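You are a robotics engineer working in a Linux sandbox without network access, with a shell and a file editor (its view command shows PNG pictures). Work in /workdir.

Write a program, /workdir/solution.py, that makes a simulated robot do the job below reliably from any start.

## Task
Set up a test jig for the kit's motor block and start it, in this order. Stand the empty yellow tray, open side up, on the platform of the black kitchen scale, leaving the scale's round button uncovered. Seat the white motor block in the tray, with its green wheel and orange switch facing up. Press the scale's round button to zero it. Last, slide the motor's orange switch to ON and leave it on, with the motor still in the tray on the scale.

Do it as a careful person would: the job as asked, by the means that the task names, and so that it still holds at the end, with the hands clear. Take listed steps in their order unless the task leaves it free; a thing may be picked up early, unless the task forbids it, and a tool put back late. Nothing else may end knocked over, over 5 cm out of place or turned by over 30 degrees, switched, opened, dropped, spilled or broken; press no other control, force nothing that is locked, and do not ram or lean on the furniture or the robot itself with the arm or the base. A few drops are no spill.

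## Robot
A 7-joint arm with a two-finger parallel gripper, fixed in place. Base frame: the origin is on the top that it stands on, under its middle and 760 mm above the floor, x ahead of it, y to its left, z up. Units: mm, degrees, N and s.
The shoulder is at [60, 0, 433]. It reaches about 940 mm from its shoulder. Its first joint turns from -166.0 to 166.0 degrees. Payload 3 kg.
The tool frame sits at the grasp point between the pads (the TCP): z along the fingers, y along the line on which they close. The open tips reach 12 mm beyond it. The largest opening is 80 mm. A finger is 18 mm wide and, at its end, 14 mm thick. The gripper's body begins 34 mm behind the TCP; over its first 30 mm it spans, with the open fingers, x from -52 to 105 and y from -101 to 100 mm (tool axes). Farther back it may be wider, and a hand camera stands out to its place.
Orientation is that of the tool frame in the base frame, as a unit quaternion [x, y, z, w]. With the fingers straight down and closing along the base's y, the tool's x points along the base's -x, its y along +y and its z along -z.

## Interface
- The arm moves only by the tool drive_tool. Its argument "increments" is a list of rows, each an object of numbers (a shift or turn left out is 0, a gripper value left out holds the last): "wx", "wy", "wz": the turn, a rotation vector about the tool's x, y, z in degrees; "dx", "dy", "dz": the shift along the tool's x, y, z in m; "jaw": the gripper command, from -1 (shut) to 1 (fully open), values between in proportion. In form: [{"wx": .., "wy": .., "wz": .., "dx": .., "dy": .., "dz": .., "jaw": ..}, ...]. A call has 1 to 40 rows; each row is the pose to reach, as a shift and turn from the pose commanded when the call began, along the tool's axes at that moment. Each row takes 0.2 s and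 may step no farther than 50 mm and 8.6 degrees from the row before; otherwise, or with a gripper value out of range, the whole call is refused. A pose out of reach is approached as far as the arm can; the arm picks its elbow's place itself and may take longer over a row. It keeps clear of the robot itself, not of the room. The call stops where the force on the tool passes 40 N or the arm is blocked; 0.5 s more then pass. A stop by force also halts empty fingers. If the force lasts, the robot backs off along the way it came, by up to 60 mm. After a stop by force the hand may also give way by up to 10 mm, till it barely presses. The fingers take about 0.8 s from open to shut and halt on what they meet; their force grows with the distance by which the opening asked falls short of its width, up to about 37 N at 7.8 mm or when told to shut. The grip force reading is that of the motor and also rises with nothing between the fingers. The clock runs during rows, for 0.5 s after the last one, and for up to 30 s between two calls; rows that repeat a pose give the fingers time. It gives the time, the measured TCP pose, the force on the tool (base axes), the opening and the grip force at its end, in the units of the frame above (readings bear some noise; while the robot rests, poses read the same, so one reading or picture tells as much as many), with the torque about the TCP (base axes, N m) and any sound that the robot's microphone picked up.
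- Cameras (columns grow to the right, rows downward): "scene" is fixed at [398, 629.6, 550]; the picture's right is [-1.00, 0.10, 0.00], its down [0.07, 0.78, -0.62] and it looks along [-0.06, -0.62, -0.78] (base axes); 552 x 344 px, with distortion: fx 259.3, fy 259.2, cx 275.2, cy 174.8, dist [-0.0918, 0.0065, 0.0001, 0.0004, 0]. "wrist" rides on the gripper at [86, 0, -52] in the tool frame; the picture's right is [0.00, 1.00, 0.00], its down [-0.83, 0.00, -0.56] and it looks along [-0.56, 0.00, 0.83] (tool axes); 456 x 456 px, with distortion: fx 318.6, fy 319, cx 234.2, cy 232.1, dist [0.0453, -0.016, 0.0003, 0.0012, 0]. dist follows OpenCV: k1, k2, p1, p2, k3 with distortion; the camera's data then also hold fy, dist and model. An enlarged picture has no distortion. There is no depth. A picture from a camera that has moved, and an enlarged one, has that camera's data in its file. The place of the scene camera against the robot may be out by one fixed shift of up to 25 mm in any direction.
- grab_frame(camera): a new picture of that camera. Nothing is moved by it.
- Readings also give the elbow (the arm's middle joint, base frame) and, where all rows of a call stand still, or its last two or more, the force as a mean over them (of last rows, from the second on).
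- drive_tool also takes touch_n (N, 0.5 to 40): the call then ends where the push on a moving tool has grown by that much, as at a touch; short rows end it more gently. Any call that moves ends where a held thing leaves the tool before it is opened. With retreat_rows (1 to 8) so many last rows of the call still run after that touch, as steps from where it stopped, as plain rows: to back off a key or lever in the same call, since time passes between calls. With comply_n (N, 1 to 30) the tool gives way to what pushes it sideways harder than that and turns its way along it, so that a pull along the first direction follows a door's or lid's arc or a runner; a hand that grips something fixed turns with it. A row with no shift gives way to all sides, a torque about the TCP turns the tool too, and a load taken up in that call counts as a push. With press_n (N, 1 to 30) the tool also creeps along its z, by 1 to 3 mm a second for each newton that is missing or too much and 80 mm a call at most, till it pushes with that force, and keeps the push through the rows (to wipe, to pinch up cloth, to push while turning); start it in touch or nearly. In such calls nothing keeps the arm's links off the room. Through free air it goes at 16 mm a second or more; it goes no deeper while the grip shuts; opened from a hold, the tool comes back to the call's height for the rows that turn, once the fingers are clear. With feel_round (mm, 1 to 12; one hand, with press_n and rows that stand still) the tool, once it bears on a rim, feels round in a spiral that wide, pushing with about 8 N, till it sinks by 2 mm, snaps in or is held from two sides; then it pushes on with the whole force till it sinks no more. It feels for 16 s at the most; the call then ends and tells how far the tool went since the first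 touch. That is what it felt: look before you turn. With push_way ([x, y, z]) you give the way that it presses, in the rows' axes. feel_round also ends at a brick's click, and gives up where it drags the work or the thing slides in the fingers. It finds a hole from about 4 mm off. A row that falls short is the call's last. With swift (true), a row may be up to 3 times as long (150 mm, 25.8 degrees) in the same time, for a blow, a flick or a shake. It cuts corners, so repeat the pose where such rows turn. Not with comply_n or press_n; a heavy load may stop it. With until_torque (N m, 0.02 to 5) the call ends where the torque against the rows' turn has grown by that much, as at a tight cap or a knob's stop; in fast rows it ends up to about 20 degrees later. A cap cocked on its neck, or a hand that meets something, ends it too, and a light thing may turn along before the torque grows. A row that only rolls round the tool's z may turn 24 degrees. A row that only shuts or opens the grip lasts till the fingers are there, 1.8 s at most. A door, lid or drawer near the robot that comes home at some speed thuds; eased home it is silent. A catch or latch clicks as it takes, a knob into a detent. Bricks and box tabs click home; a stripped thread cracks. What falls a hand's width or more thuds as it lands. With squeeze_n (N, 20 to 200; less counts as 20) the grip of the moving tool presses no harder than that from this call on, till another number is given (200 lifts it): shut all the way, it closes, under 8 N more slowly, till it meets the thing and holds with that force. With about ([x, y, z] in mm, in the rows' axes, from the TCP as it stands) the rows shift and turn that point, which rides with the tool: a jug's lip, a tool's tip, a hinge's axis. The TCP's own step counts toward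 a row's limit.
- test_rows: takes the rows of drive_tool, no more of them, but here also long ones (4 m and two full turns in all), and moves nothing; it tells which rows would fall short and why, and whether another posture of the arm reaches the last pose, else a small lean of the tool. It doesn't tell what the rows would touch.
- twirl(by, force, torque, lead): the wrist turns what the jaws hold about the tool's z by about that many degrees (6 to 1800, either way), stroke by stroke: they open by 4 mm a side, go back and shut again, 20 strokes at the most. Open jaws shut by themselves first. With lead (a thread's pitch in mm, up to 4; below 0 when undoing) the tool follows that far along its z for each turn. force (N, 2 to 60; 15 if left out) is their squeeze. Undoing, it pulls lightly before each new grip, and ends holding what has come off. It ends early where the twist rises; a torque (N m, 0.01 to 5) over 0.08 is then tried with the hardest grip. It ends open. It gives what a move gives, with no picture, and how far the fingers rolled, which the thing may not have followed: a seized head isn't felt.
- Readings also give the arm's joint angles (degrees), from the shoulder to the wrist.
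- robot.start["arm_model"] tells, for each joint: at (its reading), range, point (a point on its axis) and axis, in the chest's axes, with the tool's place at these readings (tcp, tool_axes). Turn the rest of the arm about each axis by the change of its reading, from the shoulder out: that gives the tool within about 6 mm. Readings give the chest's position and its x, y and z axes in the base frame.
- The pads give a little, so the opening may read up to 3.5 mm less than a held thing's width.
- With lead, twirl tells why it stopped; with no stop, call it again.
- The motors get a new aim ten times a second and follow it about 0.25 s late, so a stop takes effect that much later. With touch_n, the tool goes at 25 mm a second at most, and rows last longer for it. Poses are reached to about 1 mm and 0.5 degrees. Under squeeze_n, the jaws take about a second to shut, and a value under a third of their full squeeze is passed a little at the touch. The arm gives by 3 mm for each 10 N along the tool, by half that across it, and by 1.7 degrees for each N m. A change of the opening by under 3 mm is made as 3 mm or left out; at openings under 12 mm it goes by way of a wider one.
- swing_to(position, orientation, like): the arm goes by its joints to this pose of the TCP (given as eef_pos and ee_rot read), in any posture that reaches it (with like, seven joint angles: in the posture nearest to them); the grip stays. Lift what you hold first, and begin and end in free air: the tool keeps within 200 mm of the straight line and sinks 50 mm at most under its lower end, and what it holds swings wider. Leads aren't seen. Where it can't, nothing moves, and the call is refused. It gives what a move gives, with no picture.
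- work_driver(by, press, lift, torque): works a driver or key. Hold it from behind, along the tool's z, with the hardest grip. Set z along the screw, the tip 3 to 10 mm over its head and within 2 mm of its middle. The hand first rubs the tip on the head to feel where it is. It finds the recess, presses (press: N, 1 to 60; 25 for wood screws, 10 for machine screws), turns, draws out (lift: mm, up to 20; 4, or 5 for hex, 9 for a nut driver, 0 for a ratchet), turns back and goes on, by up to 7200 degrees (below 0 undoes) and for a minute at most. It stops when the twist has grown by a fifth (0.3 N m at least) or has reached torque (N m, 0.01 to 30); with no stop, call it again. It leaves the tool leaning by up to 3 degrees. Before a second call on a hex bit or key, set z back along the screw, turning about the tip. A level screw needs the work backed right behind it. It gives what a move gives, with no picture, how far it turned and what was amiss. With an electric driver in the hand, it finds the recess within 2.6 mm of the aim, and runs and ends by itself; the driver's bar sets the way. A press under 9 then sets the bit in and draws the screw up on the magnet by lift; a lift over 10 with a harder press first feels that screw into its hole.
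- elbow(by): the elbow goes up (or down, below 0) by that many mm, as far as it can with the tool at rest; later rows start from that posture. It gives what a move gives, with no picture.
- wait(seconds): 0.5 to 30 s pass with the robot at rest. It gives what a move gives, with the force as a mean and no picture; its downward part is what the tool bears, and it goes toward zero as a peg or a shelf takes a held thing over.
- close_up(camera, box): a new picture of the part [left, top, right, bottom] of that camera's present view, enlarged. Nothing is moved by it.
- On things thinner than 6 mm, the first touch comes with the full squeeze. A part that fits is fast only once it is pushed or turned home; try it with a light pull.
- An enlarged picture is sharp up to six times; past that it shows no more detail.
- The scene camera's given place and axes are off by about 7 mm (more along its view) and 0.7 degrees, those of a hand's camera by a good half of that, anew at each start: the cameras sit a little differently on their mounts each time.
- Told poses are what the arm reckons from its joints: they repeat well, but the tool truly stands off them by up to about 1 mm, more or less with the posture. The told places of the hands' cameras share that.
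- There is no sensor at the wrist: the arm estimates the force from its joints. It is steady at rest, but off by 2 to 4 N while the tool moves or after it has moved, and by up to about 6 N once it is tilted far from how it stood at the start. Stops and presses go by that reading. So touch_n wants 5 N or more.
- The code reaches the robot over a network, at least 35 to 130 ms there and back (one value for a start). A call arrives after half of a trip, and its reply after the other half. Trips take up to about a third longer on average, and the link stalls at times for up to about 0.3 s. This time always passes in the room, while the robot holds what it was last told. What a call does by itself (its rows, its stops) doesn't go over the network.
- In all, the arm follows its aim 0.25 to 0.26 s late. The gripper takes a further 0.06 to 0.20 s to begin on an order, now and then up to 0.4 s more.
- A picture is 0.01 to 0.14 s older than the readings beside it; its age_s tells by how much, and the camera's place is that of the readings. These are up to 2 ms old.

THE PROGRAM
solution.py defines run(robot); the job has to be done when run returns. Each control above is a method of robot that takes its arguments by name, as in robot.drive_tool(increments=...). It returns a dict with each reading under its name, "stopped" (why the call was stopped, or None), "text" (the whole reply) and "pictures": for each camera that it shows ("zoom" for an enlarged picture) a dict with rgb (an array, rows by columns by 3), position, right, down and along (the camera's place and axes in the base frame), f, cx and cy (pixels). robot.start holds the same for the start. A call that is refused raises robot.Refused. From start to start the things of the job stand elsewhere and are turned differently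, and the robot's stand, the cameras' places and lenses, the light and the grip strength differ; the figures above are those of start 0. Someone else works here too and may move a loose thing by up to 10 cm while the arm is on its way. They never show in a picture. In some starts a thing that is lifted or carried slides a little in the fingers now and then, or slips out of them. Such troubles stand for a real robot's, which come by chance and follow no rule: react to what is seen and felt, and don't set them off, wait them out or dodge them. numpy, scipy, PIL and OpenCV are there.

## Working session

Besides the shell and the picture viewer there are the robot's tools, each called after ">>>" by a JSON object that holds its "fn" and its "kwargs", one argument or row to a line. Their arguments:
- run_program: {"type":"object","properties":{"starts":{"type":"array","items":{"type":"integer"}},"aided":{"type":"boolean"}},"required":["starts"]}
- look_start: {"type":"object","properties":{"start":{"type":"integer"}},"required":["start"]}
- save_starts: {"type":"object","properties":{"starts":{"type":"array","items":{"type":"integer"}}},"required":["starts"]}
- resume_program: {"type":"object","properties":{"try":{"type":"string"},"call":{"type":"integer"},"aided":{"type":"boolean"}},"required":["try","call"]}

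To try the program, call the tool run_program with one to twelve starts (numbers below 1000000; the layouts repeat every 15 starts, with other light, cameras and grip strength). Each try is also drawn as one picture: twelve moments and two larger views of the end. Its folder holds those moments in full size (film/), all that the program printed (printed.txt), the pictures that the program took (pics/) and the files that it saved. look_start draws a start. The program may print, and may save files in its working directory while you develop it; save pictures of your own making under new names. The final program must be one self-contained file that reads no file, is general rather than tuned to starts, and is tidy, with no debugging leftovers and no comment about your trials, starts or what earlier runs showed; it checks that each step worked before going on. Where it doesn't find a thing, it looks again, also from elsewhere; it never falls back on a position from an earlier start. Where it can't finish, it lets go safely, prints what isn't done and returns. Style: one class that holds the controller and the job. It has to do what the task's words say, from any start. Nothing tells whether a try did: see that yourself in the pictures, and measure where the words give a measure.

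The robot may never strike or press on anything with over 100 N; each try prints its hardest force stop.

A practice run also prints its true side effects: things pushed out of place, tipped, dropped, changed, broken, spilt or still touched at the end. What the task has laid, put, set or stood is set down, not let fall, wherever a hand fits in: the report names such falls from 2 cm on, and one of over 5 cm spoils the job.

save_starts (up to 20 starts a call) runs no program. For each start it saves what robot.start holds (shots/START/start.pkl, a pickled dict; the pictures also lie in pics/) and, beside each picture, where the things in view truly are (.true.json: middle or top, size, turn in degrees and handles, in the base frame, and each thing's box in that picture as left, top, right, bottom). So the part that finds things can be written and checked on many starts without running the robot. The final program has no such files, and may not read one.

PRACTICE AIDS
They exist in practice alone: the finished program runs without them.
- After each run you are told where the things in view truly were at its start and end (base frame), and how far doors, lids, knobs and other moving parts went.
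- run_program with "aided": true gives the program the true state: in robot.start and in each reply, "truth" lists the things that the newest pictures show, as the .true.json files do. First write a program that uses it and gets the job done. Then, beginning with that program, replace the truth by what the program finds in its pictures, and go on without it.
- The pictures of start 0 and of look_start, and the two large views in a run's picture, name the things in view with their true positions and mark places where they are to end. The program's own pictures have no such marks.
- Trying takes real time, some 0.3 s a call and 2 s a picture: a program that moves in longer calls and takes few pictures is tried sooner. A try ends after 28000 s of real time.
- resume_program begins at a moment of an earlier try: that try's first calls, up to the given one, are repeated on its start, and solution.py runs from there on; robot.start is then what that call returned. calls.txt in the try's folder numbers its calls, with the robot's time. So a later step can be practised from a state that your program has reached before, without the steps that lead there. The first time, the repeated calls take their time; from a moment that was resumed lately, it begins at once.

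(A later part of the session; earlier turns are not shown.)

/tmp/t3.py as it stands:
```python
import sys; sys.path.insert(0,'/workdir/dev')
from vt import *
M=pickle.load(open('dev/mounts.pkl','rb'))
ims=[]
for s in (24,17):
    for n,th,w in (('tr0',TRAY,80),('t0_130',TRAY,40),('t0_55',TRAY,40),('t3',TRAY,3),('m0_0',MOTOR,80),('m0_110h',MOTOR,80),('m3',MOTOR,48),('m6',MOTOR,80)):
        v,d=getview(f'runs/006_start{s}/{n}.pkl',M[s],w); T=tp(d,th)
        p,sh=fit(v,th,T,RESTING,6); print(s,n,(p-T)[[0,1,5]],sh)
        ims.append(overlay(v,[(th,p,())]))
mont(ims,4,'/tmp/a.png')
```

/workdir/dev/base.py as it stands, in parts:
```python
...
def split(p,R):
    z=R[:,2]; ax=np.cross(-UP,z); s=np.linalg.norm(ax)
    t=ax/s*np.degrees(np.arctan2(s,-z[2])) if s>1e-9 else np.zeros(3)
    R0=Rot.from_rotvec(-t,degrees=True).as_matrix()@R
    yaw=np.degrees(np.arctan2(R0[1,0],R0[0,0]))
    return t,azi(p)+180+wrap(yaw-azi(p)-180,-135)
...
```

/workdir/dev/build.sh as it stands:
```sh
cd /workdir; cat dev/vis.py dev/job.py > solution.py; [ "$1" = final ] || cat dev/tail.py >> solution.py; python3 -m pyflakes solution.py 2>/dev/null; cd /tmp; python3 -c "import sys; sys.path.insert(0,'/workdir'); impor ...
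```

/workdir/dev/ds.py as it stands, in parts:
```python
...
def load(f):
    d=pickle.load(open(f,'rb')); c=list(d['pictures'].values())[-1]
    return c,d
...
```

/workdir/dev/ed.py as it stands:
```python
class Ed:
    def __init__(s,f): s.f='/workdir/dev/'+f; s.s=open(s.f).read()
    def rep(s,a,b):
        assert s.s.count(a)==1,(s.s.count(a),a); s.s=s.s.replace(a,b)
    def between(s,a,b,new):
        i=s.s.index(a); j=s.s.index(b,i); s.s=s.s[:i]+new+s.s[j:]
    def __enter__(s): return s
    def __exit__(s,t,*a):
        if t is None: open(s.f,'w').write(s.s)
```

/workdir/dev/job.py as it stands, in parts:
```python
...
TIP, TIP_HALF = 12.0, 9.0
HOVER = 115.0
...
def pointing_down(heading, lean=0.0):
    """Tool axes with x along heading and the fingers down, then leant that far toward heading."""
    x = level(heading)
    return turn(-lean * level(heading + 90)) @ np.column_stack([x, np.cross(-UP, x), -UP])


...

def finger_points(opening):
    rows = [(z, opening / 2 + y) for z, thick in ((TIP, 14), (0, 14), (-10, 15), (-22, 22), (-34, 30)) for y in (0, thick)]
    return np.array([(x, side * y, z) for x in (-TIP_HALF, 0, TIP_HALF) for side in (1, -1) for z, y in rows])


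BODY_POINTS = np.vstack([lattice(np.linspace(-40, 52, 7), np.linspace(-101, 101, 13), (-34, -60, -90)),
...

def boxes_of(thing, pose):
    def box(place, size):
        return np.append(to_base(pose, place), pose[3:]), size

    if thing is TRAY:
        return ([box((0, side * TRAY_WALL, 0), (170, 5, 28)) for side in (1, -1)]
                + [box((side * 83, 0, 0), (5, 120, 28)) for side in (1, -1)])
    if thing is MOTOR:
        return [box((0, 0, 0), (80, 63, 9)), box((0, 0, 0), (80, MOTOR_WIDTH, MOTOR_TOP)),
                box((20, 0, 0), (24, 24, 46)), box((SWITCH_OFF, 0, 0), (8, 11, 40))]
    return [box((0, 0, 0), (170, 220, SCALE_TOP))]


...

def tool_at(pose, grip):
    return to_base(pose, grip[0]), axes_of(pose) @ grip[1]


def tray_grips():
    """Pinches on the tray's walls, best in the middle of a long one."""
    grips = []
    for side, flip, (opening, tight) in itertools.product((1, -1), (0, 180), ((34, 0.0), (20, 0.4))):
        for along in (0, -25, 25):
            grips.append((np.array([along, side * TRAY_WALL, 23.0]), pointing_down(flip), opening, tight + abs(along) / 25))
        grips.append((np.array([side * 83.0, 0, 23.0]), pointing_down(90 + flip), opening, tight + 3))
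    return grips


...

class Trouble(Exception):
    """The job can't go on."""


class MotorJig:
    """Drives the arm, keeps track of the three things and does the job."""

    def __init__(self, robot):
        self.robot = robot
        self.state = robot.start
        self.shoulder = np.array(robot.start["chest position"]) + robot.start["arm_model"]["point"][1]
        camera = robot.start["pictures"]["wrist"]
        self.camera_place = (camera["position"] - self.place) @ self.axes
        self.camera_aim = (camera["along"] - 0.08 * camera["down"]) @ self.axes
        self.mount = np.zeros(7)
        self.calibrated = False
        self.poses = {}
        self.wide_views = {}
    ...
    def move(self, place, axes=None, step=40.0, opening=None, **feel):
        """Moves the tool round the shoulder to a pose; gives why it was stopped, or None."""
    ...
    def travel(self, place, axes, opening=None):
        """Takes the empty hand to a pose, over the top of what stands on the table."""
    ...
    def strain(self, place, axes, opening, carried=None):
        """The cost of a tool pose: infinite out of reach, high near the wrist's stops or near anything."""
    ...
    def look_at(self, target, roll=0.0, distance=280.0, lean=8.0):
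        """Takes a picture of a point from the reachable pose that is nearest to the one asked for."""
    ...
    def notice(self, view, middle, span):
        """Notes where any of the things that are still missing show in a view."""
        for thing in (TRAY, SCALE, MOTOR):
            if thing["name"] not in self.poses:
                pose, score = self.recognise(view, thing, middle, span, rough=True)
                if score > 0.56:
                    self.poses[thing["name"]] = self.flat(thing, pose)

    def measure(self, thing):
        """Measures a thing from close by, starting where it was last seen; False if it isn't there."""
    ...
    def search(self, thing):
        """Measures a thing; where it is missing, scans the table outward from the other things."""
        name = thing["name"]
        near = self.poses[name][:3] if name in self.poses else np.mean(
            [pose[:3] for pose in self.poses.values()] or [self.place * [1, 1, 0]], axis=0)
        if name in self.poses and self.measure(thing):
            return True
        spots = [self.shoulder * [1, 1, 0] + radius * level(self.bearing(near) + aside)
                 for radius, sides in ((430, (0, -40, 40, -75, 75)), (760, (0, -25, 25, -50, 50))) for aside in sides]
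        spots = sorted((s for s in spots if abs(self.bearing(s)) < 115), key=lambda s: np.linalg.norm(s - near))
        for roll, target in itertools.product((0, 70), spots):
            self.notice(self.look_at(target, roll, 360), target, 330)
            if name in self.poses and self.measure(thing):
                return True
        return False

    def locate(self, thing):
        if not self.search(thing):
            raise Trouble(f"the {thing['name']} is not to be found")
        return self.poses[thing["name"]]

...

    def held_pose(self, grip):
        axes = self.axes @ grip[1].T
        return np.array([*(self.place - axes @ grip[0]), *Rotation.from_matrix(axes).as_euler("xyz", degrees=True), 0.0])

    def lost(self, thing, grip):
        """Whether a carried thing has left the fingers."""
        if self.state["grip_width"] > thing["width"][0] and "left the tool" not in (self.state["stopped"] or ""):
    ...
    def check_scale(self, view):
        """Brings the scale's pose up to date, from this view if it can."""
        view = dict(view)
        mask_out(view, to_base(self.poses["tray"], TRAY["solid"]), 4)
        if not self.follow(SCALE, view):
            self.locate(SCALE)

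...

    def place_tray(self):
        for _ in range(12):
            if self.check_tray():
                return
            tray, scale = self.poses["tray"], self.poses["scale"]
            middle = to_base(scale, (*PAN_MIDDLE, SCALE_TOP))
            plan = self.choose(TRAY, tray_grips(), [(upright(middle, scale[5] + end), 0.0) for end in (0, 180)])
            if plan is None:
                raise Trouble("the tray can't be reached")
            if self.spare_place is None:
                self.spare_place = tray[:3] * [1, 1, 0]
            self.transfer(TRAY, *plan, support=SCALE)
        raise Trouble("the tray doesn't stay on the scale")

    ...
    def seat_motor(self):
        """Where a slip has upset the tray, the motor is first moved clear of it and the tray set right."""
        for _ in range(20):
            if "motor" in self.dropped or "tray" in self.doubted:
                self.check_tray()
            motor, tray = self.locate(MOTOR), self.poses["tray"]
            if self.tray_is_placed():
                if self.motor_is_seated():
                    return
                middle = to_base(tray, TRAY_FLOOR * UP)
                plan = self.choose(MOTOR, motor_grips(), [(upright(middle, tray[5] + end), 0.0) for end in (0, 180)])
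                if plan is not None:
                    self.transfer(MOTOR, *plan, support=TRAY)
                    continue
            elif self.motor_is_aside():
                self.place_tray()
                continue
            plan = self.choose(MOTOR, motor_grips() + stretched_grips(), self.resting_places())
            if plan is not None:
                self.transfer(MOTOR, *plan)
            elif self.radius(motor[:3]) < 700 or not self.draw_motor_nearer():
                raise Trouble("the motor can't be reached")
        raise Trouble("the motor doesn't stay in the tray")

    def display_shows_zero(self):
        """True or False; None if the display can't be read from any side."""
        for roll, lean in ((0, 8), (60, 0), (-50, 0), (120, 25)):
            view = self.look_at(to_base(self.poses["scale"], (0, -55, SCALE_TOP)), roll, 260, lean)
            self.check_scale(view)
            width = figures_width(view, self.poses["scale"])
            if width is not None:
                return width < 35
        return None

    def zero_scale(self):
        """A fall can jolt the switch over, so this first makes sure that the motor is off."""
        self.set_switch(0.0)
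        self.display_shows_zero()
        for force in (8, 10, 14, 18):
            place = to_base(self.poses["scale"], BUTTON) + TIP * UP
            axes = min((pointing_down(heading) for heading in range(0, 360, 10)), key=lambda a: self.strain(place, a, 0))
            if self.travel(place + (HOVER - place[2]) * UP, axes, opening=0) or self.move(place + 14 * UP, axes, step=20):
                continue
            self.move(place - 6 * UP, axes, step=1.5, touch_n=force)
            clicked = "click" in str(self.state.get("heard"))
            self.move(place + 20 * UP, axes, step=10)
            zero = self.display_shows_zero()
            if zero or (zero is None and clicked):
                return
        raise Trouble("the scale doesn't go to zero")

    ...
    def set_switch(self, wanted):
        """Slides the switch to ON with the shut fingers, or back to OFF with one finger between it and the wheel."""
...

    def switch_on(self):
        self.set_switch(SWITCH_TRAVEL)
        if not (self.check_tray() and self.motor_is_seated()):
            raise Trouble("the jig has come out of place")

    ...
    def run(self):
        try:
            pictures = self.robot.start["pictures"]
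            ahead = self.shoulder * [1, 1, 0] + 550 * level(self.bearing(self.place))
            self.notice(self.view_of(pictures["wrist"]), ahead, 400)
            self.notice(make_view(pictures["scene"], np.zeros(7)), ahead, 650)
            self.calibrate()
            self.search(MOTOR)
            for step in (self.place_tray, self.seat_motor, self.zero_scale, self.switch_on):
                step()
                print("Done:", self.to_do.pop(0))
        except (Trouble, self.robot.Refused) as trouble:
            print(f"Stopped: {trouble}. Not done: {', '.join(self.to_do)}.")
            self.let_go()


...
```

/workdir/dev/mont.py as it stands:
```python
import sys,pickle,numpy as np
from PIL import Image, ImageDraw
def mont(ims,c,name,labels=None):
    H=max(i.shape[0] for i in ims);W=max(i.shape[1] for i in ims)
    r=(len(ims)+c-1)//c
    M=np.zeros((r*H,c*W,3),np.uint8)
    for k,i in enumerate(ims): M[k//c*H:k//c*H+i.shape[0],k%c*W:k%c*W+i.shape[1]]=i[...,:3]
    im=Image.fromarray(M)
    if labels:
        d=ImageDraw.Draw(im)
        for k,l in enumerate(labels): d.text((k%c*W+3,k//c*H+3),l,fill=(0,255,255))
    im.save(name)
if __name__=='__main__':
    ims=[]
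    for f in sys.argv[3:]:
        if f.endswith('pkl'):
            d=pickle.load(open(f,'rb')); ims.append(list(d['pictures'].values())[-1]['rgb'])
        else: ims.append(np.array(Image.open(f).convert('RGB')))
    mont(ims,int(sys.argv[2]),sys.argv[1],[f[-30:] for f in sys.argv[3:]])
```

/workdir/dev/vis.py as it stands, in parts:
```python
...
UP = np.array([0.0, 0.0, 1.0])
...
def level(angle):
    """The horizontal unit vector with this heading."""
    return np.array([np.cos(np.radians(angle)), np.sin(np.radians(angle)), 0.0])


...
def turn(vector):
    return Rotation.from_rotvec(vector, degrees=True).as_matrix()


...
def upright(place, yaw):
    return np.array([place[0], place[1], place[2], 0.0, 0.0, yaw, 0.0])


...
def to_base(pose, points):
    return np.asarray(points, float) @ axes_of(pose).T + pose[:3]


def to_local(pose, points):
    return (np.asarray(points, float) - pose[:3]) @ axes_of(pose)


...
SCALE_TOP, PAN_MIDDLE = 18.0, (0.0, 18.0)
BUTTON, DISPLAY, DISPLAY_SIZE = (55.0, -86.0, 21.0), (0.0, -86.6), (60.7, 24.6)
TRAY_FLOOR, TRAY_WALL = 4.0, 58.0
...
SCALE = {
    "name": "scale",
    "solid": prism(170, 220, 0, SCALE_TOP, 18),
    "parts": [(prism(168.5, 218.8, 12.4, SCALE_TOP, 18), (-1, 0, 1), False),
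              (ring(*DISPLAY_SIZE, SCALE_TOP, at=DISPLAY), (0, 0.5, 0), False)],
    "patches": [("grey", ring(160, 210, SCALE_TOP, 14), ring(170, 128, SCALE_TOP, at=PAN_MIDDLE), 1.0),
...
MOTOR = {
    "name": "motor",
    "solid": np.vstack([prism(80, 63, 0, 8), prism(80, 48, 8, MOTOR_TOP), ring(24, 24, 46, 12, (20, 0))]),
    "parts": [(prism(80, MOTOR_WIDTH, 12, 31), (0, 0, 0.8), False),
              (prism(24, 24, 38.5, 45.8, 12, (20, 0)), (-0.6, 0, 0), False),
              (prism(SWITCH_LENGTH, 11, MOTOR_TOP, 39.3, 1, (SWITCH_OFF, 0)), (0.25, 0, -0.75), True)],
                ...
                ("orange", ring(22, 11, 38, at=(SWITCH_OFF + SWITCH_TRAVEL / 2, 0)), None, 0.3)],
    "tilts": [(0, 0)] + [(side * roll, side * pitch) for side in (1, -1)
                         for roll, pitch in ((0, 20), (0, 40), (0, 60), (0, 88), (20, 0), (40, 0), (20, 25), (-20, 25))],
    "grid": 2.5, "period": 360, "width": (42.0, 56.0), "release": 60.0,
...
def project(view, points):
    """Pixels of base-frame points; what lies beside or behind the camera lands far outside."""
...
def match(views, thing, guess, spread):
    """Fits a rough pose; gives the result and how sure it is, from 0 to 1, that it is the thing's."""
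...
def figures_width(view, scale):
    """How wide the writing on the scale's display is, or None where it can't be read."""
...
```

View /tmp/m.png

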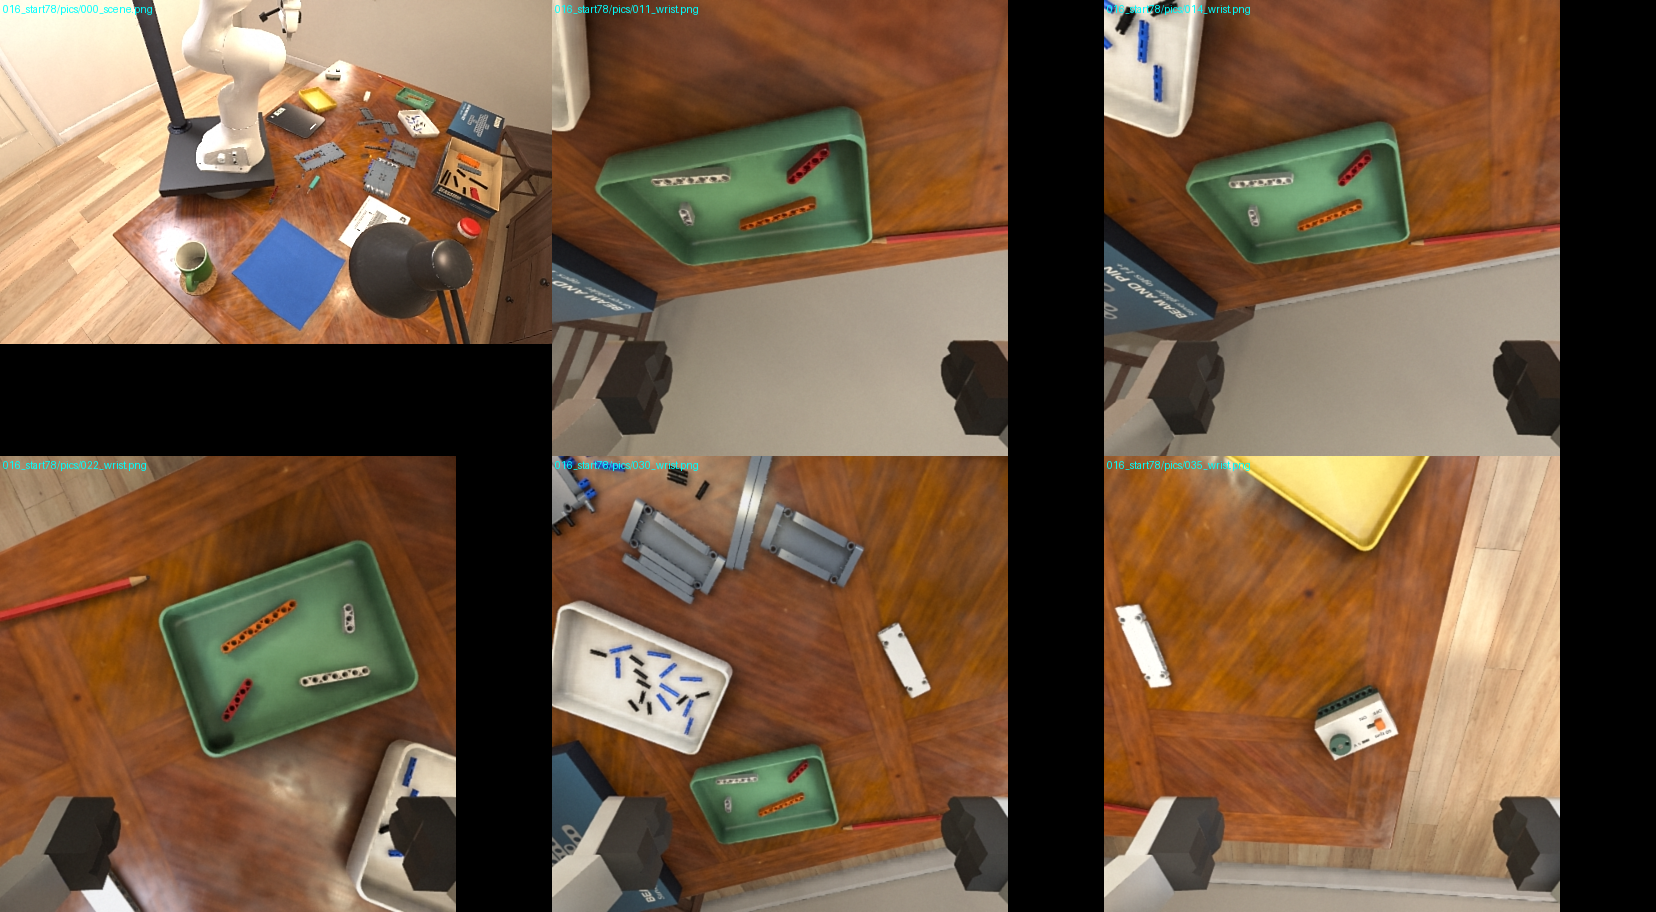

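```bash
cd /workdir; ls shots | head -30 | tr '\n' ' '; f=$(find shots -name '*scene*.true.json' | head -1); head -c 700 $f; echo; python3 - <<'E'
import json,glob,numpy as np
names={}
for f in glob.glob('/workdir/shots/**/*.true.json',recursive=True):
    d=json.load(open(f))
    d=d if isinstance(d,list) else d.get('things',d)
    for t in d:
        p=t.get('middle') or t.get('top')
        if p is None or 'size' not in t: continue
        top=p[2]+(t['size'][2]/2 if 'middle' in t and len(t['size'])>2 else 0)
        if top>45: names.setdefault(t['name'],set()).add((f.split('/')[3],round(np.hypot(p[0]-60,p[1])),round(np.degrees(np.arctan2(p[1],p[0]-60))),round(top),tuple(t['size'])))
for k,v in names.items(): print(k,sorted(v)[:4])
E
```

```text
0 1 10 11 12 13 14 2 3 4 5 6 7 8 9 {"time_s": 0.0, "things": [{"name": "spares tray", "centre": [433.0, 412.0, 14.0], "size": [170.0, 120.0, 28.0], "yaw": -72.0, "tilt": 0, "foot_top_z": [0.0, 28.0], "box": [120, 227, 216, 318]}, {"name": "kitchen scale pan", "top": [310.0, 256.0, 18.0], "size": [146.0, 140.0], "yaw": -135.0}, {"name": "kit motor", "centre": [586.0, 644.0, 16.0], "size": [80.0, 63.0, 32.0], "yaw": -13.0, "tilt": 0, "foot_top_z": [0.0, 32.0], "box": [23, 263, 63, 314]}, {"name": "spares tray", "top": [433.0, 412.0, 4.0], "size": [154.0, 104.0], "yaw": -72.0}, {"name": "kitchen scale tare button", "centre": [197.0, 291.0, 19.0], "handles": [[197.0, 291.0, 21.0]], "moves": "slides", "axis": [0.0, 0.0, -1.0], "no
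```

```bash
cd /workdir; python3 - <<'E'
import json,glob,numpy as np
names={}
for f in glob.glob('/workdir/shots/**/*.true.json',recursive=True):
    for t in json.load(open(f))['things']:
        if 'foot_top_z' not in t: continue
        p=t['centre']; top=t['foot_top_z'][1]
        if top>34: names.setdefault(t['name'],set()).add((int(f.split('/')[3]),round(np.hypot(p[0]-60,p[1])),round(np.degrees(np.arctan2(p[1],p[0]-60))),round(top),tuple(t['size'])))
for k,v in names.items(): print(k,sorted(v)[:5])
E
python3 dev/mont.py /tmp/m.png 3 $(for s in 0 4 10 1 2 3; do ls shots/$s/pics/*scene*.png; done)
```

```text
(no output)
```

View /tmp/m.png

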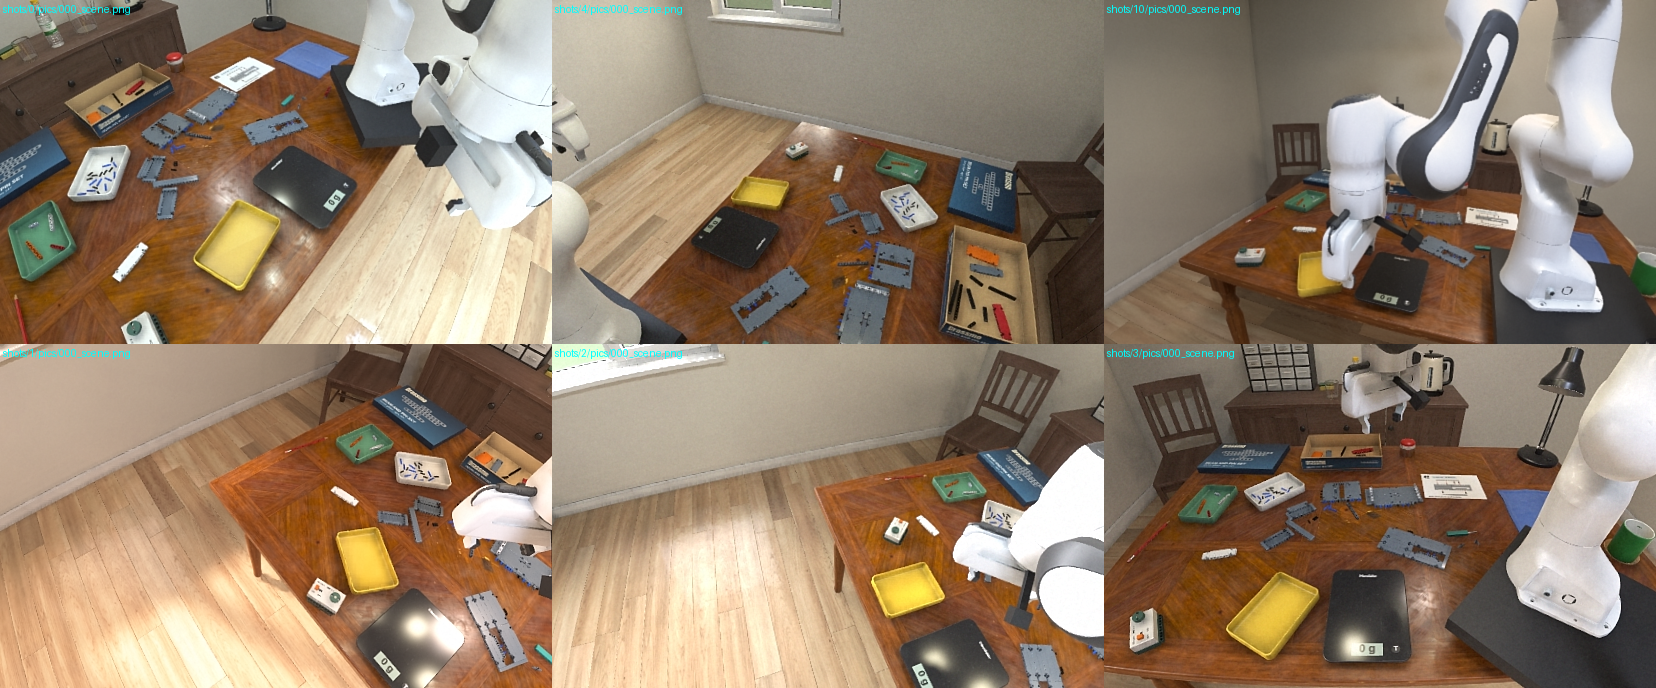

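```bash
cd /workdir; cat > dev/fp.py <<'E'
import json,glob,re,numpy as np
N={'tray':'spares tray','scale':'kitchen scale pan','motor':'kit motor'}
def truth(s):
    T={}
    for f in glob.glob('/workdir/shots/%d/**/*.true.json'%(s%15),recursive=True):
        for t in json.load(open(f))['things']:
            for k,v in N.items():
                if t['name']==v: T[k]=np.array(t.get('centre') or t['top'])[:2]
    return T
res={}
for d in sorted(glob.glob('/workdir/runs/01[0456]_start*')+glob.glob('/workdir/runs/00[89]_start*')):
    s=int(d.split('start')[-1]); T=truth(s)
    try: L=open(d+'/log.txt').read()
    except: continue
    for m in re.finditer(r'^recognise view (\w+) \[.*?\] (\d+) rough=True -> \(\[(.*?)\],([\d.]+)\)',L,re.M):
        p=np.array(m[3].split(),float)
        if m[1] not in T: continue
        ok=np.linalg.norm(p[:2]-T[m[1]])<110
        res.setdefault((m[1],m[2],bool(ok)),[]).append((float(m[4]),s,*p[:2].round().astype(int).tolist()))
for k,v in sorted(res.items()):
    v.sort()
    print(k,len(v),[x[0] for x in v] if k[2] else v[::-1][:6])
E
python3 dev/fp.py
```

```text
('motor', '330', False) 6 [(0.3, 78, 923, 344), (0.18, 78, 873, 212), (0.18, 60, 933, 337), (0.15, 56, 401, 79), (0.1, 44, 436, 88), (0.09, 63, 326, 495)]
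('motor', '330', True) 30 [0.18, 0.23, 0.34, 0.35, 0.79, 0.83, 0.85, 0.87, 0.9, 0.92, 0.93, 0.94, 0.96, 0.97, 0.97, 0.98, 0.99, 1.0, 1.0, 1.0, 1.0, 1.0, 1.0, 1.0, 1.0, 1.0, 1.0, 1.0, 1.0, 1.0]
('motor', '400', False) 18 [(0.4, 63, 906, 341), (0.4, 55, 880, -358), (0.37, 56, 951, 306), (0.35, 82, 906, 412), (0.33, 51, 951, 305), (0.33, 42, 901, 402)]
('motor', '400', True) 16 [0.2, 0.23, 0.24, 0.26, 0.28, 0.32, 0.62, 0.68, 0.86, 0.89, 0.9, 0.92, 0.93, 0.97, 1.0, 1.0]
('motor', '650', False) 7 [(0.6, 60, 991, 388), (0.56, 78, 915, 396), (0.49, 76, 975, 496), (0.46, 55, 941, -411), (0.41, 63, 1004, 388), (0.29, 30, 404, 54)]
('motor', '650', True) 21 [0.18, 0.3, 0.31, 0.43, 0.62, 0.76, 0.79, 0.84, 0.84, 0.92, 0.95, 0.95, 0.96, 0.98, 1.0, 1.0, 1.0, 1.0, 1.0, 1.0, 1.0]
('scale', '400', False) 25 [(0.52, 60, 886, 185), (0.49, 3, 875, 183), (0.45, 82, 886, 221), (0.45, 69, 906, 236), (0.45, 63, 860, 177), (0.45, 56, 872, 173)]
('scale', '400', True) 29 [0.34, 0.59, 0.64, 0.77, 0.78, 0.78, 0.78, 0.86, 0.88, 0.93, 0.94, 0.96, 0.98, 0.98, 0.98, 0.99, 0.99, 0.99, 0.99, 1.0, 1.0, 1.0, 1.0, 1.0, 1.0, 1.0, 1.0, 1.0, 1.0]
('scale', '650', False) 1 [(0.49, 51, 923, 216)]
('scale', '650', True) 25 [0.75, 0.75, 0.77, 0.88, 0.89, 0.89, 0.9, 0.9, 0.9, 0.94, 0.94, 0.97, 0.97, 0.97, 0.98, 0.99, 0.99, 0.99, 0.99, 0.99, 1.0, 1.0, 1.0, 1.0, 1.0]
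('tray', '330', True) 1 [0.93]
('tray', '400', False) 13 [(0.34, 3, 880, 310), (0.28, 35, 842, -241), (0.26, 69, 873, -163), (0.25, 66, 880, -196), (0.2, 59, 851, -232), (0.2, 33, 920, 353)]
('tray', '400', True) 41 [0.32, 0.32, 0.33, 0.35, 0.38, 0.42, 0.46, 0.5, 0.53, 0.53, 0.62, 0.73, 0.75, 0.77, 0.78, 0.83, 0.9, 0.91, 0.93, 0.94, 0.96, 0.96, 0.96, 0.98, 0.98, 0.98, 0.99, 0.99, 1.0, 1.0, 1.0, 1.0, 1.0, 1.0, 1.0, 1.0, 1.0, 1.0, 1.0, 1.0, 1.0]
('tray', '650', True) 22 [0.75, 0.75, 0.78, 0.96, 0.98, 0.99, 0.99, 0.99, 1.0, 1.0, 1.0, 1.0, 1.0, 1.0, 1.0, 1.0, 1.0, 1.0, 1.0, 1.0, 1.0, 1.0]
```

```bash
cd /workdir; python3 - <<'E'
import sys; sys.path.insert(0,'dev')
from ed import Ed
with Ed('job.py') as e:
    e.rep("if score > 0.56:","if score > 0.7:")
    e.rep('''        near = self.poses[name][:3] if name in self.poses else np.mean(
            [pose[:3] for pose in self.poses.values()] or [self.place * [1, 1, 0]], axis=0)
        if name in self.poses and self.measure(thing):
            return True
''','''        last = self.poses.get(name)
        if last is not None and self.measure(thing):
            return True
        known = [last] if last is not None and name in self.wide_views else self.poses.values()
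        near = np.mean([pose[:3] for pose in known] or [self.place * [1, 1, 0]], axis=0)
''')
    e.rep('"""Measures a thing; where it is missing, scans the table outward from the other things."""','"""Measures a thing; where it is missing, scans outward from its last place or from the other things."""')
E
python3 - <<'E'
import glob,re,numpy as np
for d in sorted(glob.glob('/workdir/runs/0*_start*')):
    if d.split('/')[-1][:3] in('012','013'): continue
    try: L=open(d+'/log.txt').read().split('\n')
    except: continue
    for i,l in enumerate(L):
        m=re.match(r' move \[(.*?)\] .*step=(\d+).* row (\d+).*left the.* p\[(.*?)\]',l)
        if m:
            nxt=[x for x in L[i:] if 'locate motor' in x][:1]
            tr=[x for x in L[:i] if 'locate tray' in x][-1]
            t=np.array(re.search(r'\[(.*?)\]',tr)[1].split(),float)
            p=np.array(re.search(r'\[(.*?)\]',nxt[0])[1].split(),float) if nxt else None
            c,s=np.cos(np.radians(t[5])),np.sin(np.radians(t[5]))
            loc=None if p is None else np.round([[c,s],[-s,c]]@(p[:2]-t[:2]))
            print(d.split('/')[-1],'step',m[2],'row',m[3],'landed rel tray',loc,None if p is None else p[2:5])
E
cat dev/drop.py; cat dev/t3.py; cat dev/tt.py | head -40
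```

```text
007_start31 step 10 row 6 landed rel tray [-80. 128.] [ 0.1 -0.  -0. ]
008_start32 step 25 row 9 landed rel tray [207.  16.] [ 0.  0. -0.]
008_start32 step 10 row 6 landed rel tray [212.  20.] [ 0.  0. -0.]
008_start32 step 10 row 6 landed rel tray [233.  11.] [0.1 0.  0. ]
011_start30 step 25 row 3 landed rel tray [245. -48.] [0.1 0.  0. ]
011_start30 step 25 row 11 landed rel tray [165. -21.] [-0. -0.  0.]
011_start30 step 10 row 5 landed rel tray [165. -21.] [-0.1 -0.   0. ]
011_start41 step 25 row 1 landed rel tray [  42. -236.] [-0.  0.  0.]
011_start41 step 25 row 3 landed rel tray [342.  67.] [0.1 0.  0. ]
014_start48 step 25 row 1 landed rel tray [358.  66.] [-0. -0.  0.]
014_start50 step 10 row 7 landed rel tray [359. -14.] [ 0.2 -0.  -0. ]
014_start58 step 25 row 9 landed rel tray [182.  -9.] [0.2 0.  0. ]
014_start58 step 10 row 6 landed rel tray [183. -13.] [ 0.1 -0.   0. ]
015_start70 step 25 row 11 landed rel tray [196. -22.] [ 0.2  0.  -0. ]
015_start70 step 10 row 7 landed rel tray [199. -41.] [0.1 0.  0. ]
016_start72 step 10 row 7 landed rel tray [349. 103.] [ 0.4 -0.   0. ]
016_start75 step 25 row 9 landed rel tray [206.   4.] [-0.1  0.   0. ]

_ot=MotorJig.transfer; _k=[0]; NDROP=3
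def _tr(self,thing,grip,goal,support=None):
    if thing is not MOTOR or support is None or _k[0]>=NDROP: return _ot(self,thing,grip,goal,support)
    if not self.grasp(thing,grip): return False
    _k[0]+=1
    rng=np.random.default_rng(int(self.robot.start["pictures"]["wrist"]["rgb"].sum())+_k[0]+SEED)
    d=rng.uniform(-30,45); a=rng.uniform(-25,25); yaw=rng.uniform(-30,30)
    u=level(self.bearing(goal[:3])+a)
    def at(s):
        p=goal.copy(); p[:3]=goal[:3]+u*s; p[2]=67; p[5]+=yaw; return tool_at(p,grip)
    self.move(self.place+(67-self.held_pose(grip)[2])*UP,step=10)
    s0=83/np.cos(np.radians(a))+d
    self.move(*at(s0+100),step=25)
    if self.lost(thing,grip): return False
    rows=[]
    for k in range(1,8):
        there,_=at(s0+100-25*k); sh=(there-self.place)@self.axes/1000
        rows.append(dict(dx=sh[0],dy=sh[1],dz=sh[2],jaw=-1.0 if k<5 else 1.0))
    self.state=self.robot.drive_tool(increments=rows)
    self.state['grip_width']=0; self.lost(thing,grip); self.jaws(80)
    v=self.look_at(goal[:3]+u*90,0,330)
    cv2.imwrite('drop%d.png'%_k[0],v["rgb"][...,::-1].astype(np.uint8))
    print('drop',_k[0],round(d),round(a),round(yaw))
    return False
MotorJig.transfer=_tr
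SEED=0
from tt import *
ims=[]
for run,sc,tr,mid in (('013_start47',(332,304),(345,291),(390,335,22)),('013_start33',(297,269),(309,257),(350,300,22))):
    m=rig(run,sc,tr); ns=[int(f[-13:-10]) for f in sorted(__import__('glob').glob(f'runs/{run}/pics/*wrist.png'))]
    L=[l for l in open(f'runs/{run}/log.txt') if 'snap' in l or 'w0.0' in l or 'jaws 80' in l or 'recognise' in l]
    k=0; use=[]
    for i,l in enumerate(L):
        if 'snap' in l:
            k+=1
            if i+1<len(L) and 'view motor' in L[i+1] and 'rough' not in L[i+1] and any('jaws 80' in x for x in L[:i]): use.append(ns[k])
    print(use)
    for n in use[:5]:
        v,raw=view(m,run,n); t=time.time(); p,s=m.recognise(v,MOTOR,np.array(mid,float),210)
        print(run,n,p,round(s,2),*((to_base(p,(0,0,16)),fit([v],MOTOR,p,CLOSE,2)[1]) if p is not None else ()),round(time.time()-t,1))
        ims.append(cv2.resize(overlay(v,raw,[(looks_of(MOTOR,p),p)]) if p is not None else raw,(380,380)))
Image.fromarray(np.vstack([np.hstack(ims[k:k+5]) for k in (0,5)])).save('/tmp/m.png')
from rp import *
import time,re
def rig(run,scale,tray):
    m=MotorJig.__new__(MotorJig); m.calibrated=True
    l=[x for x in open(f'runs/{run}/log.txt') if x.startswith('calibrate')][0]
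    m.mount=np.array(l.split('[')[1].strip(']\n ').split(),float)
    m.poses={'scale':upright((*scale,0),225),'tray':upright((*tray,18),225)}
    return m
def view(m,run,n):
    p=pic(run,n); v=make_view(p,m.mount)
    cam=np.array([p['right'],p['down'],p['along']]); A=cam.T@np.array([[0,1,0],[-.83,0,-.56],[-.56,0,.83]]); pl=p['position']-A@[86,0,-52]
    for s in finger_solids(80): mask_out(v,s@A.T+pl,6)
    return v,p['rgb']
if __name__=='__main__':
  ims=[]
  for run,sc,tr,ns,mid in (('012_start42',(332,304),(345,291),(64,66,69,72),(380,330,22)),('012_start46',(368,339),(380,327),(59,61,64,67),(405,361,22)),('012_start47',(332,304),(345,291),(81,83,85,88),(380,330,22))):
    m=rig(run,sc,tr); vs=[]; best=(None,0)
    for n in ns:
        v,raw=view(m,run,n); t=time.time(); p,s=m.recognise(v,MOTOR,np.array(mid,float),170)
        print(run,n,p,round(s,2),'mid',to_base(p,(0,0,16)) if p is not None else None,round(time.time()-t,1)); vs.append(v)
        if s>best[1]: best=(p,s)
        ims.append(overlay(v,raw,[(MOTOR,p)]) if p is not None else raw)
    p,s=match([vs[1],vs[2]],MOTOR,best[0],TILTED); print('  two',p,s,to_base(p,(0,0,16)))
  Image.fromarray(np.vstack([np.hstack([i[40:340,60:400] for i in ims[k:k+4]]) for k in (0,4,8)])).save('/tmp/m.png')
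```

```bash
cd /workdir; bash dev/build.sh final; awk 'length>120 {print FILENAME": "FNR": "length": "$0}' dev/vis.py dev/job.py; grep -n "Trouble" dev/job.py | wc -l; python3 -m pyflakes solution.py; python3 - <<'E'
import ast
t=ast.parse(open('/workdir/solution.py').read())
print([n.name for n in ast.walk(t) if isinstance(n,ast.FunctionDef) and not ast.get_docstring(n)])
src=open('/workdir/solution.py').read()
import re
names=[n.name for n in ast.walk(t) if isinstance(n,ast.FunctionDef)]+[x.id for n in t.body if isinstance(n,ast.Assign) for tt in n.targets for x in ast.walk(tt) if isinstance(x,ast.Name)]
print('unused',[n for n in names if len(re.findall(r'\b%s\b'%n,src))<2])
E
grep -n "#" solution.py
```

```text
dev/vis.py: 113: 121:                          for roll, pitch in ((0, 20), (0, 40), (0, 60), (0, 88), (20, 0), (40, 0), (20, 25), (-20, 25))],
dev/vis.py: 365: 121:     pixels = project(view, to_base(scale, np.stack([xs + DISPLAY[0], ys + DISPLAY[1], np.full_like(xs, SCALE_TOP)], -1)))
dev/job.py: 32: 123:     rows = [(z, opening / 2 + y) for z, thick in ((TIP, 14), (0, 14), (-10, 15), (-22, 22), (-34, 30)) for y in (0, thick)]
dev/job.py: 77: 124:             grips.append((np.array([along, side * TRAY_WALL, 23.0]), pointing_down(flip), opening, tight + abs(along) / 25))
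dev/job.py: 84: 121:     return [(np.array([along, 0, z]), pointing_down(flip), opening, (76 - opening) / 20 + abs(along) / 12 + (z - 25) / 3)
dev/job.py: 97: 122:             for axes, low_camera in ((pointing_down(heading, lean), 0), (pointing_down(heading + 180, -lean), lean / 15)):
dev/job.py: 261: 122:         if thing is MOTOR and "tray" in self.poses and np.all(np.abs(to_local(self.poses["tray"], place)[:2]) < (85, 60)):
dev/job.py: 263: 129:         if thing is not SCALE and "scale" in self.poses and np.all(np.abs(to_local(self.poses["scale"], place)[:2]) < (85, 110)):
dev/job.py: 446: 121:         return np.array([*(self.place - axes @ grip[0]), *Rotation.from_matrix(axes).as_euler("xyz", degrees=True), 0.0])
dev/job.py: 546: 123:             return [(upright(self.spare_place, motor[5] + aside), abs(aside) / 90) for aside in (0, -45, 45, -90, 90, 180)]
dev/job.py: 625: 121:             axes = min((pointing_down(heading) for heading in range(0, 360, 10)), key=lambda a: self.strain(place, a, 0))
dev/job.py: 626: 122:             if self.travel(place + (HOVER - place[2]) * UP, axes, opening=0) or self.move(place + 14 * UP, axes, step=20):
13
['wrap', 'turn', 'axes_of', 'upright', 'tilt_of', 'to_base', 'to_local', 'prism', 'ramp', 'remount', 'sample', 'lattice', 'finger_points', 'boxes_of', 'tool_at', 'run', 'flatten', 'residuals', 'residuals', 'box', '__init__', 'place', 'axes', 'bearing', 'radius', 'from_polar', 'jaws', 'view_of', 'snap', 'flat', 'locate', 'held_pose', 'tray_is_placed', 'motor_is_seated', 'motor_is_aside', 'place_tray', 'switch_on', 'run']
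unused ['__init__']
16:# ---------------------------------------------------------------- geometry
69:# ---------------------------------------------------------------- the things
70:# "parts" are convex solids: the body and what stands out against it. Each has the mix of red,
71:# green and blue that is higher inside its outline than outside, and tells whether it slides.
72:# "patches" are level areas (colour, outline, hole, share of the area with that colour).
73:# "tilts" are the rolls and pitches near which a fallen thing may come to rest.
74:# "width" bounds the opening with the thing in the grip; "release" is the opening that frees it.
117:# How far each number of a pose is expected to lie from its first guess.
125:# ---------------------------------------------------------------- vision
393:# ---------------------------------------------------------------- the hand
394:# A grip is (place, axes, opening, cost), with the tool's place and axes in the thing's own axes.
400:SLIDE = 21.0  # the most that a thing can sink in the fingers and still be held
511:    # ------------------------------------------------------------ moving
618:    # ------------------------------------------------------------ seeing
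761:    # ------------------------------------------------------------ picking and placing
880:    # ------------------------------------------------------------ the steps
1056:    # ------------------------------------------------------------ the job
python3.13: No module named pyflakes
```

```bash
cd /workdir; python3 - <<'E'
import sys; sys.path.insert(0,'dev')
from ed import Ed
with Ed('vis.py') as e:
    e.rep('''    "tilts": [(0, 0)] + [(side * roll, side * pitch) for side in (1, -1)
                         for roll, pitch in ((0, 20), (0, 40), (0, 60), (0, 88), (20, 0), (40, 0), (20, 25), (-20, 25))],''',
'''    "tilts": [(0, 0)] + [(side * roll, side * pitch) for side in (1, -1) for roll, pitch in
                         ((0, 20), (0, 40), (0, 60), (0, 88), (20, 0), (40, 0), (20, 25), (-20, 25))],''')
    e.rep('''    pixels = project(view, to_base(scale, np.stack([xs + DISPLAY[0], ys + DISPLAY[1], np.full_like(xs, SCALE_TOP)], -1)))
''','''    display = np.stack([xs + DISPLAY[0], ys + DISPLAY[1], np.full_like(xs, SCALE_TOP)], -1)
    pixels = project(view, to_base(scale, display))
''')
    e.rep('''# "width" bounds the opening''','''# "grid" is the step of the search by colour; "period" is the turn after which a thing looks the same.
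# "width" bounds the opening''')
with Ed('job.py') as e:
    e.rep('''def finger_points(opening):
    rows = [(z, opening / 2 + y) for z, thick in ((TIP, 14), (0, 14), (-10, 15), (-22, 22), (-34, 30)) for y in (0, thick)]
''','''def finger_points(opening):
    """Points on the fingers' surface, in the tool's axes."""
    profile = ((TIP, 14), (0, 14), (-10, 15), (-22, 22), (-34, 30))
    rows = [(z, opening / 2 + y) for z, thick in profile for y in (0, thick)]
''')
    e.rep('''def boxes_of(thing, pose):
''','''def boxes_of(thing, pose):
    """The boxes of a thing that the hand has to keep clear of."""
''')
    e.rep('''def tool_at(pose, grip):
''','''def tool_at(pose, grip):
    """The tool's place and axes when it has this grip on a thing at this pose."""
''')
    e.rep('''            grips.append((np.array([along, side * TRAY_WALL, 23.0]), pointing_down(flip), opening, tight + abs(along) / 25))
''','''            place = np.array([along, side * TRAY_WALL, 23.0])
            grips.append((place, pointing_down(flip), opening, tight + abs(along) / 25))
''')
    e.rep('''    return [(np.array([along, 0, z]), pointing_down(flip), opening, (76 - opening) / 20 + abs(along) / 12 + (z - 25) / 3)
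            for flip, opening, along, z in itertools.product((0, 180), (76, 68, 60), (0, -12, 12), (25.0, 37.0))]
''','''    grips = []
    for flip, opening, along, z in itertools.product((0, 180), (76, 68, 60), (0, -12, 12), (25.0, 37.0)):
        cost = (76 - opening) / 20 + abs(along) / 12 + (z - 25) / 3
        grips.append((np.array([along, 0, z]), pointing_down(flip), opening, cost))
    return grips
''')
    e.rep('''            for axes, low_camera in ((pointing_down(heading, lean), 0), (pointing_down(heading + 180, -lean), lean / 15)):
                grips.append((place, turn(side * roll * level(heading)) @ axes, 80, cost + low_camera))
''','''            rolled = turn(side * roll * level(heading))
            grips.append((place, rolled @ pointing_down(heading, lean), 80, cost))
            grips.append((place, rolled @ pointing_down(heading + 180, -lean), 80, cost + lean / 15))
''')
    e.rep('''class Trouble(Exception):
    """The job can't go on."""


''','')
    e.rep('''    """Drives the arm, keeps track of the three things and does the job."""
''','''    """Drives the arm, keeps track of the three things and does the job.

    A step that can't be finished raises RuntimeError, on which run lets go and reports what is left.
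    """
''')
    e.rep('''        if thing is MOTOR and "tray" in self.poses and np.all(np.abs(to_local(self.poses["tray"], place)[:2]) < (85, 60)):
            return self.poses["tray"][2] + TRAY_FLOOR
        if thing is not SCALE and "scale" in self.poses and np.all(np.abs(to_local(self.poses["scale"], place)[:2]) < (85, 110)):
            return SCALE_TOP
        return 0.0

    def flat(self, thing, pose):
''','''        def over(name, half):
            return name in self.poses and np.all(np.abs(to_local(self.poses[name], place)[:2]) < half)

        if thing is MOTOR and over("tray", (85, 60)):
            return self.poses["tray"][2] + TRAY_FLOOR
        return SCALE_TOP if thing is not SCALE and over("scale", (85, 110)) else 0.0

    def flat(self, thing, pose):
        """The pose with the thing standing level on what lies under it."""
''')
    e.rep('''    def held_pose(self, grip):
        axes = self.axes @ grip[1].T
        return np.array([*(self.place - axes @ grip[0]), *Rotation.from_matrix(axes).as_euler("xyz", degrees=True), 0.0])
''','''    def held_pose(self, grip):
        """The pose of the thing that is held with this grip."""
        axes = self.axes @ grip[1].T
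        angles = Rotation.from_matrix(axes).as_euler("xyz", degrees=True)
        return np.array([*(self.place - axes @ grip[0]), *angles, 0.0])
''')
    e.rep('''            return [(upright(self.spare_place, motor[5] + aside), abs(aside) / 90) for aside in (0, -45, 45, -90, 90, 180)]
''','''            return [(upright(self.spare_place, motor[5] + aside), abs(aside) / 90)
                    for aside in (0, -45, 45, -90, 90, 180)]
''')
    e.rep('''    def place_tray(self):
''','''    def place_tray(self):
        """Stands the tray on the middle of the scale's platform, clear of the button."""
''')
    e.rep('''        """Where a slip has upset the tray, the motor is first moved clear of it and the tray set right."""
''','''        """Seats the motor in the middle of the tray.

        A motor that can't be gripped from above is first brought into easy reach. If the tray
        has been upset, the motor is first moved clear of it and the tray set right.
        """
''')
    e.between('''    def display_shows_zero(self):''','''            self.move(place - 6 * UP, axes, step=1.5''','''    def look_at_display(self, roll=0, lean=8):
        """Takes a picture of the scale's display and button, and measures the scale anew in it."""
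        view = self.look_at(to_base(self.poses["scale"], (0, -55, SCALE_TOP)), roll, 260, lean)
        self.check_scale(view)
        return view

    def display_shows_zero(self):
        """True or False; None if the display can't be read from any side."""
        for roll, lean in ((0, 8), (60, 0), (-50, 0), (120, 25)):
            view = self.look_at_display(roll, lean)
            width = figures_width(view, self.poses["scale"])
            if width is not None:
                return width < 35
        return None

    def zero_scale(self):
        """Makes sure that the motor is still off, then presses the button till the display shows zero."""
        self.set_switch(0.0)
        self.look_at_display()
        for force in (8, 10, 14, 18):
            place = to_base(self.poses["scale"], BUTTON) + TIP * UP
            axes = min(map(pointing_down, range(0, 360, 10)), key=lambda a: self.strain(place, a, 0))
            if self.travel(place + (HOVER - place[2]) * UP, axes, 0) or self.move(place + 14 * UP, axes, step=20):
                continue
''')
    e.rep('''    def switch_on(self):
''','''    def switch_on(self):
        """Starts the motor and checks that the jig still stands as it should."""
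''')
s=open('dev/job.py').read().replace('raise Trouble(','raise RuntimeError(').replace('except (Trouble, self.robot.Refused)','except (RuntimeError, self.robot.Refused)')
open('dev/job.py','w').write(s)
E
cat dev/ed.py; grep -n Trouble dev/*job.py; sed -n '/def zero_scale/,/def read_switch/p' dev/job.py; bash dev/build.sh final; awk 'length>120 {print FILENAME": "FNR": "length": "$0}' solution.py; wc -l solution.py
```

```text
class Ed:
    def __init__(s,f): s.f='/workdir/dev/'+f; s.s=open(s.f).read()
    def rep(s,a,b):
        assert s.s.count(a)==1,(s.s.count(a),a); s.s=s.s.replace(a,b)
    def between(s,a,b,new):
        i=s.s.index(a); j=s.s.index(b,i); s.s=s.s[:i]+new+s.s[j:]
    def __enter__(s): return s
    def __exit__(s,t,*a):
        if t is None: open(s.f,'w').write(s.s)
    def zero_scale(self):
        """Makes sure that the motor is still off, then presses the button till the display shows zero."""
        self.set_switch(0.0)
        self.look_at_display()
        for force in (8, 10, 14, 18):
            place = to_base(self.poses["scale"], BUTTON) + TIP * UP
            axes = min(map(pointing_down, range(0, 360, 10)), key=lambda a: self.strain(place, a, 0))
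            if self.travel(place + (HOVER - place[2]) * UP, axes, 0) or self.move(place + 14 * UP, axes, step=20):
                continue
            self.move(place - 6 * UP, axes, step=1.5, touch_n=force)
            clicked = "click" in str(self.state.get("heard"))
            self.move(place + 20 * UP, axes, step=10)
            zero = self.display_shows_zero()
            if zero or (zero is None and clicked):
                return
        raise RuntimeError("the scale doesn't go to zero")

    def read_switch(self):
1108 solution.py
```

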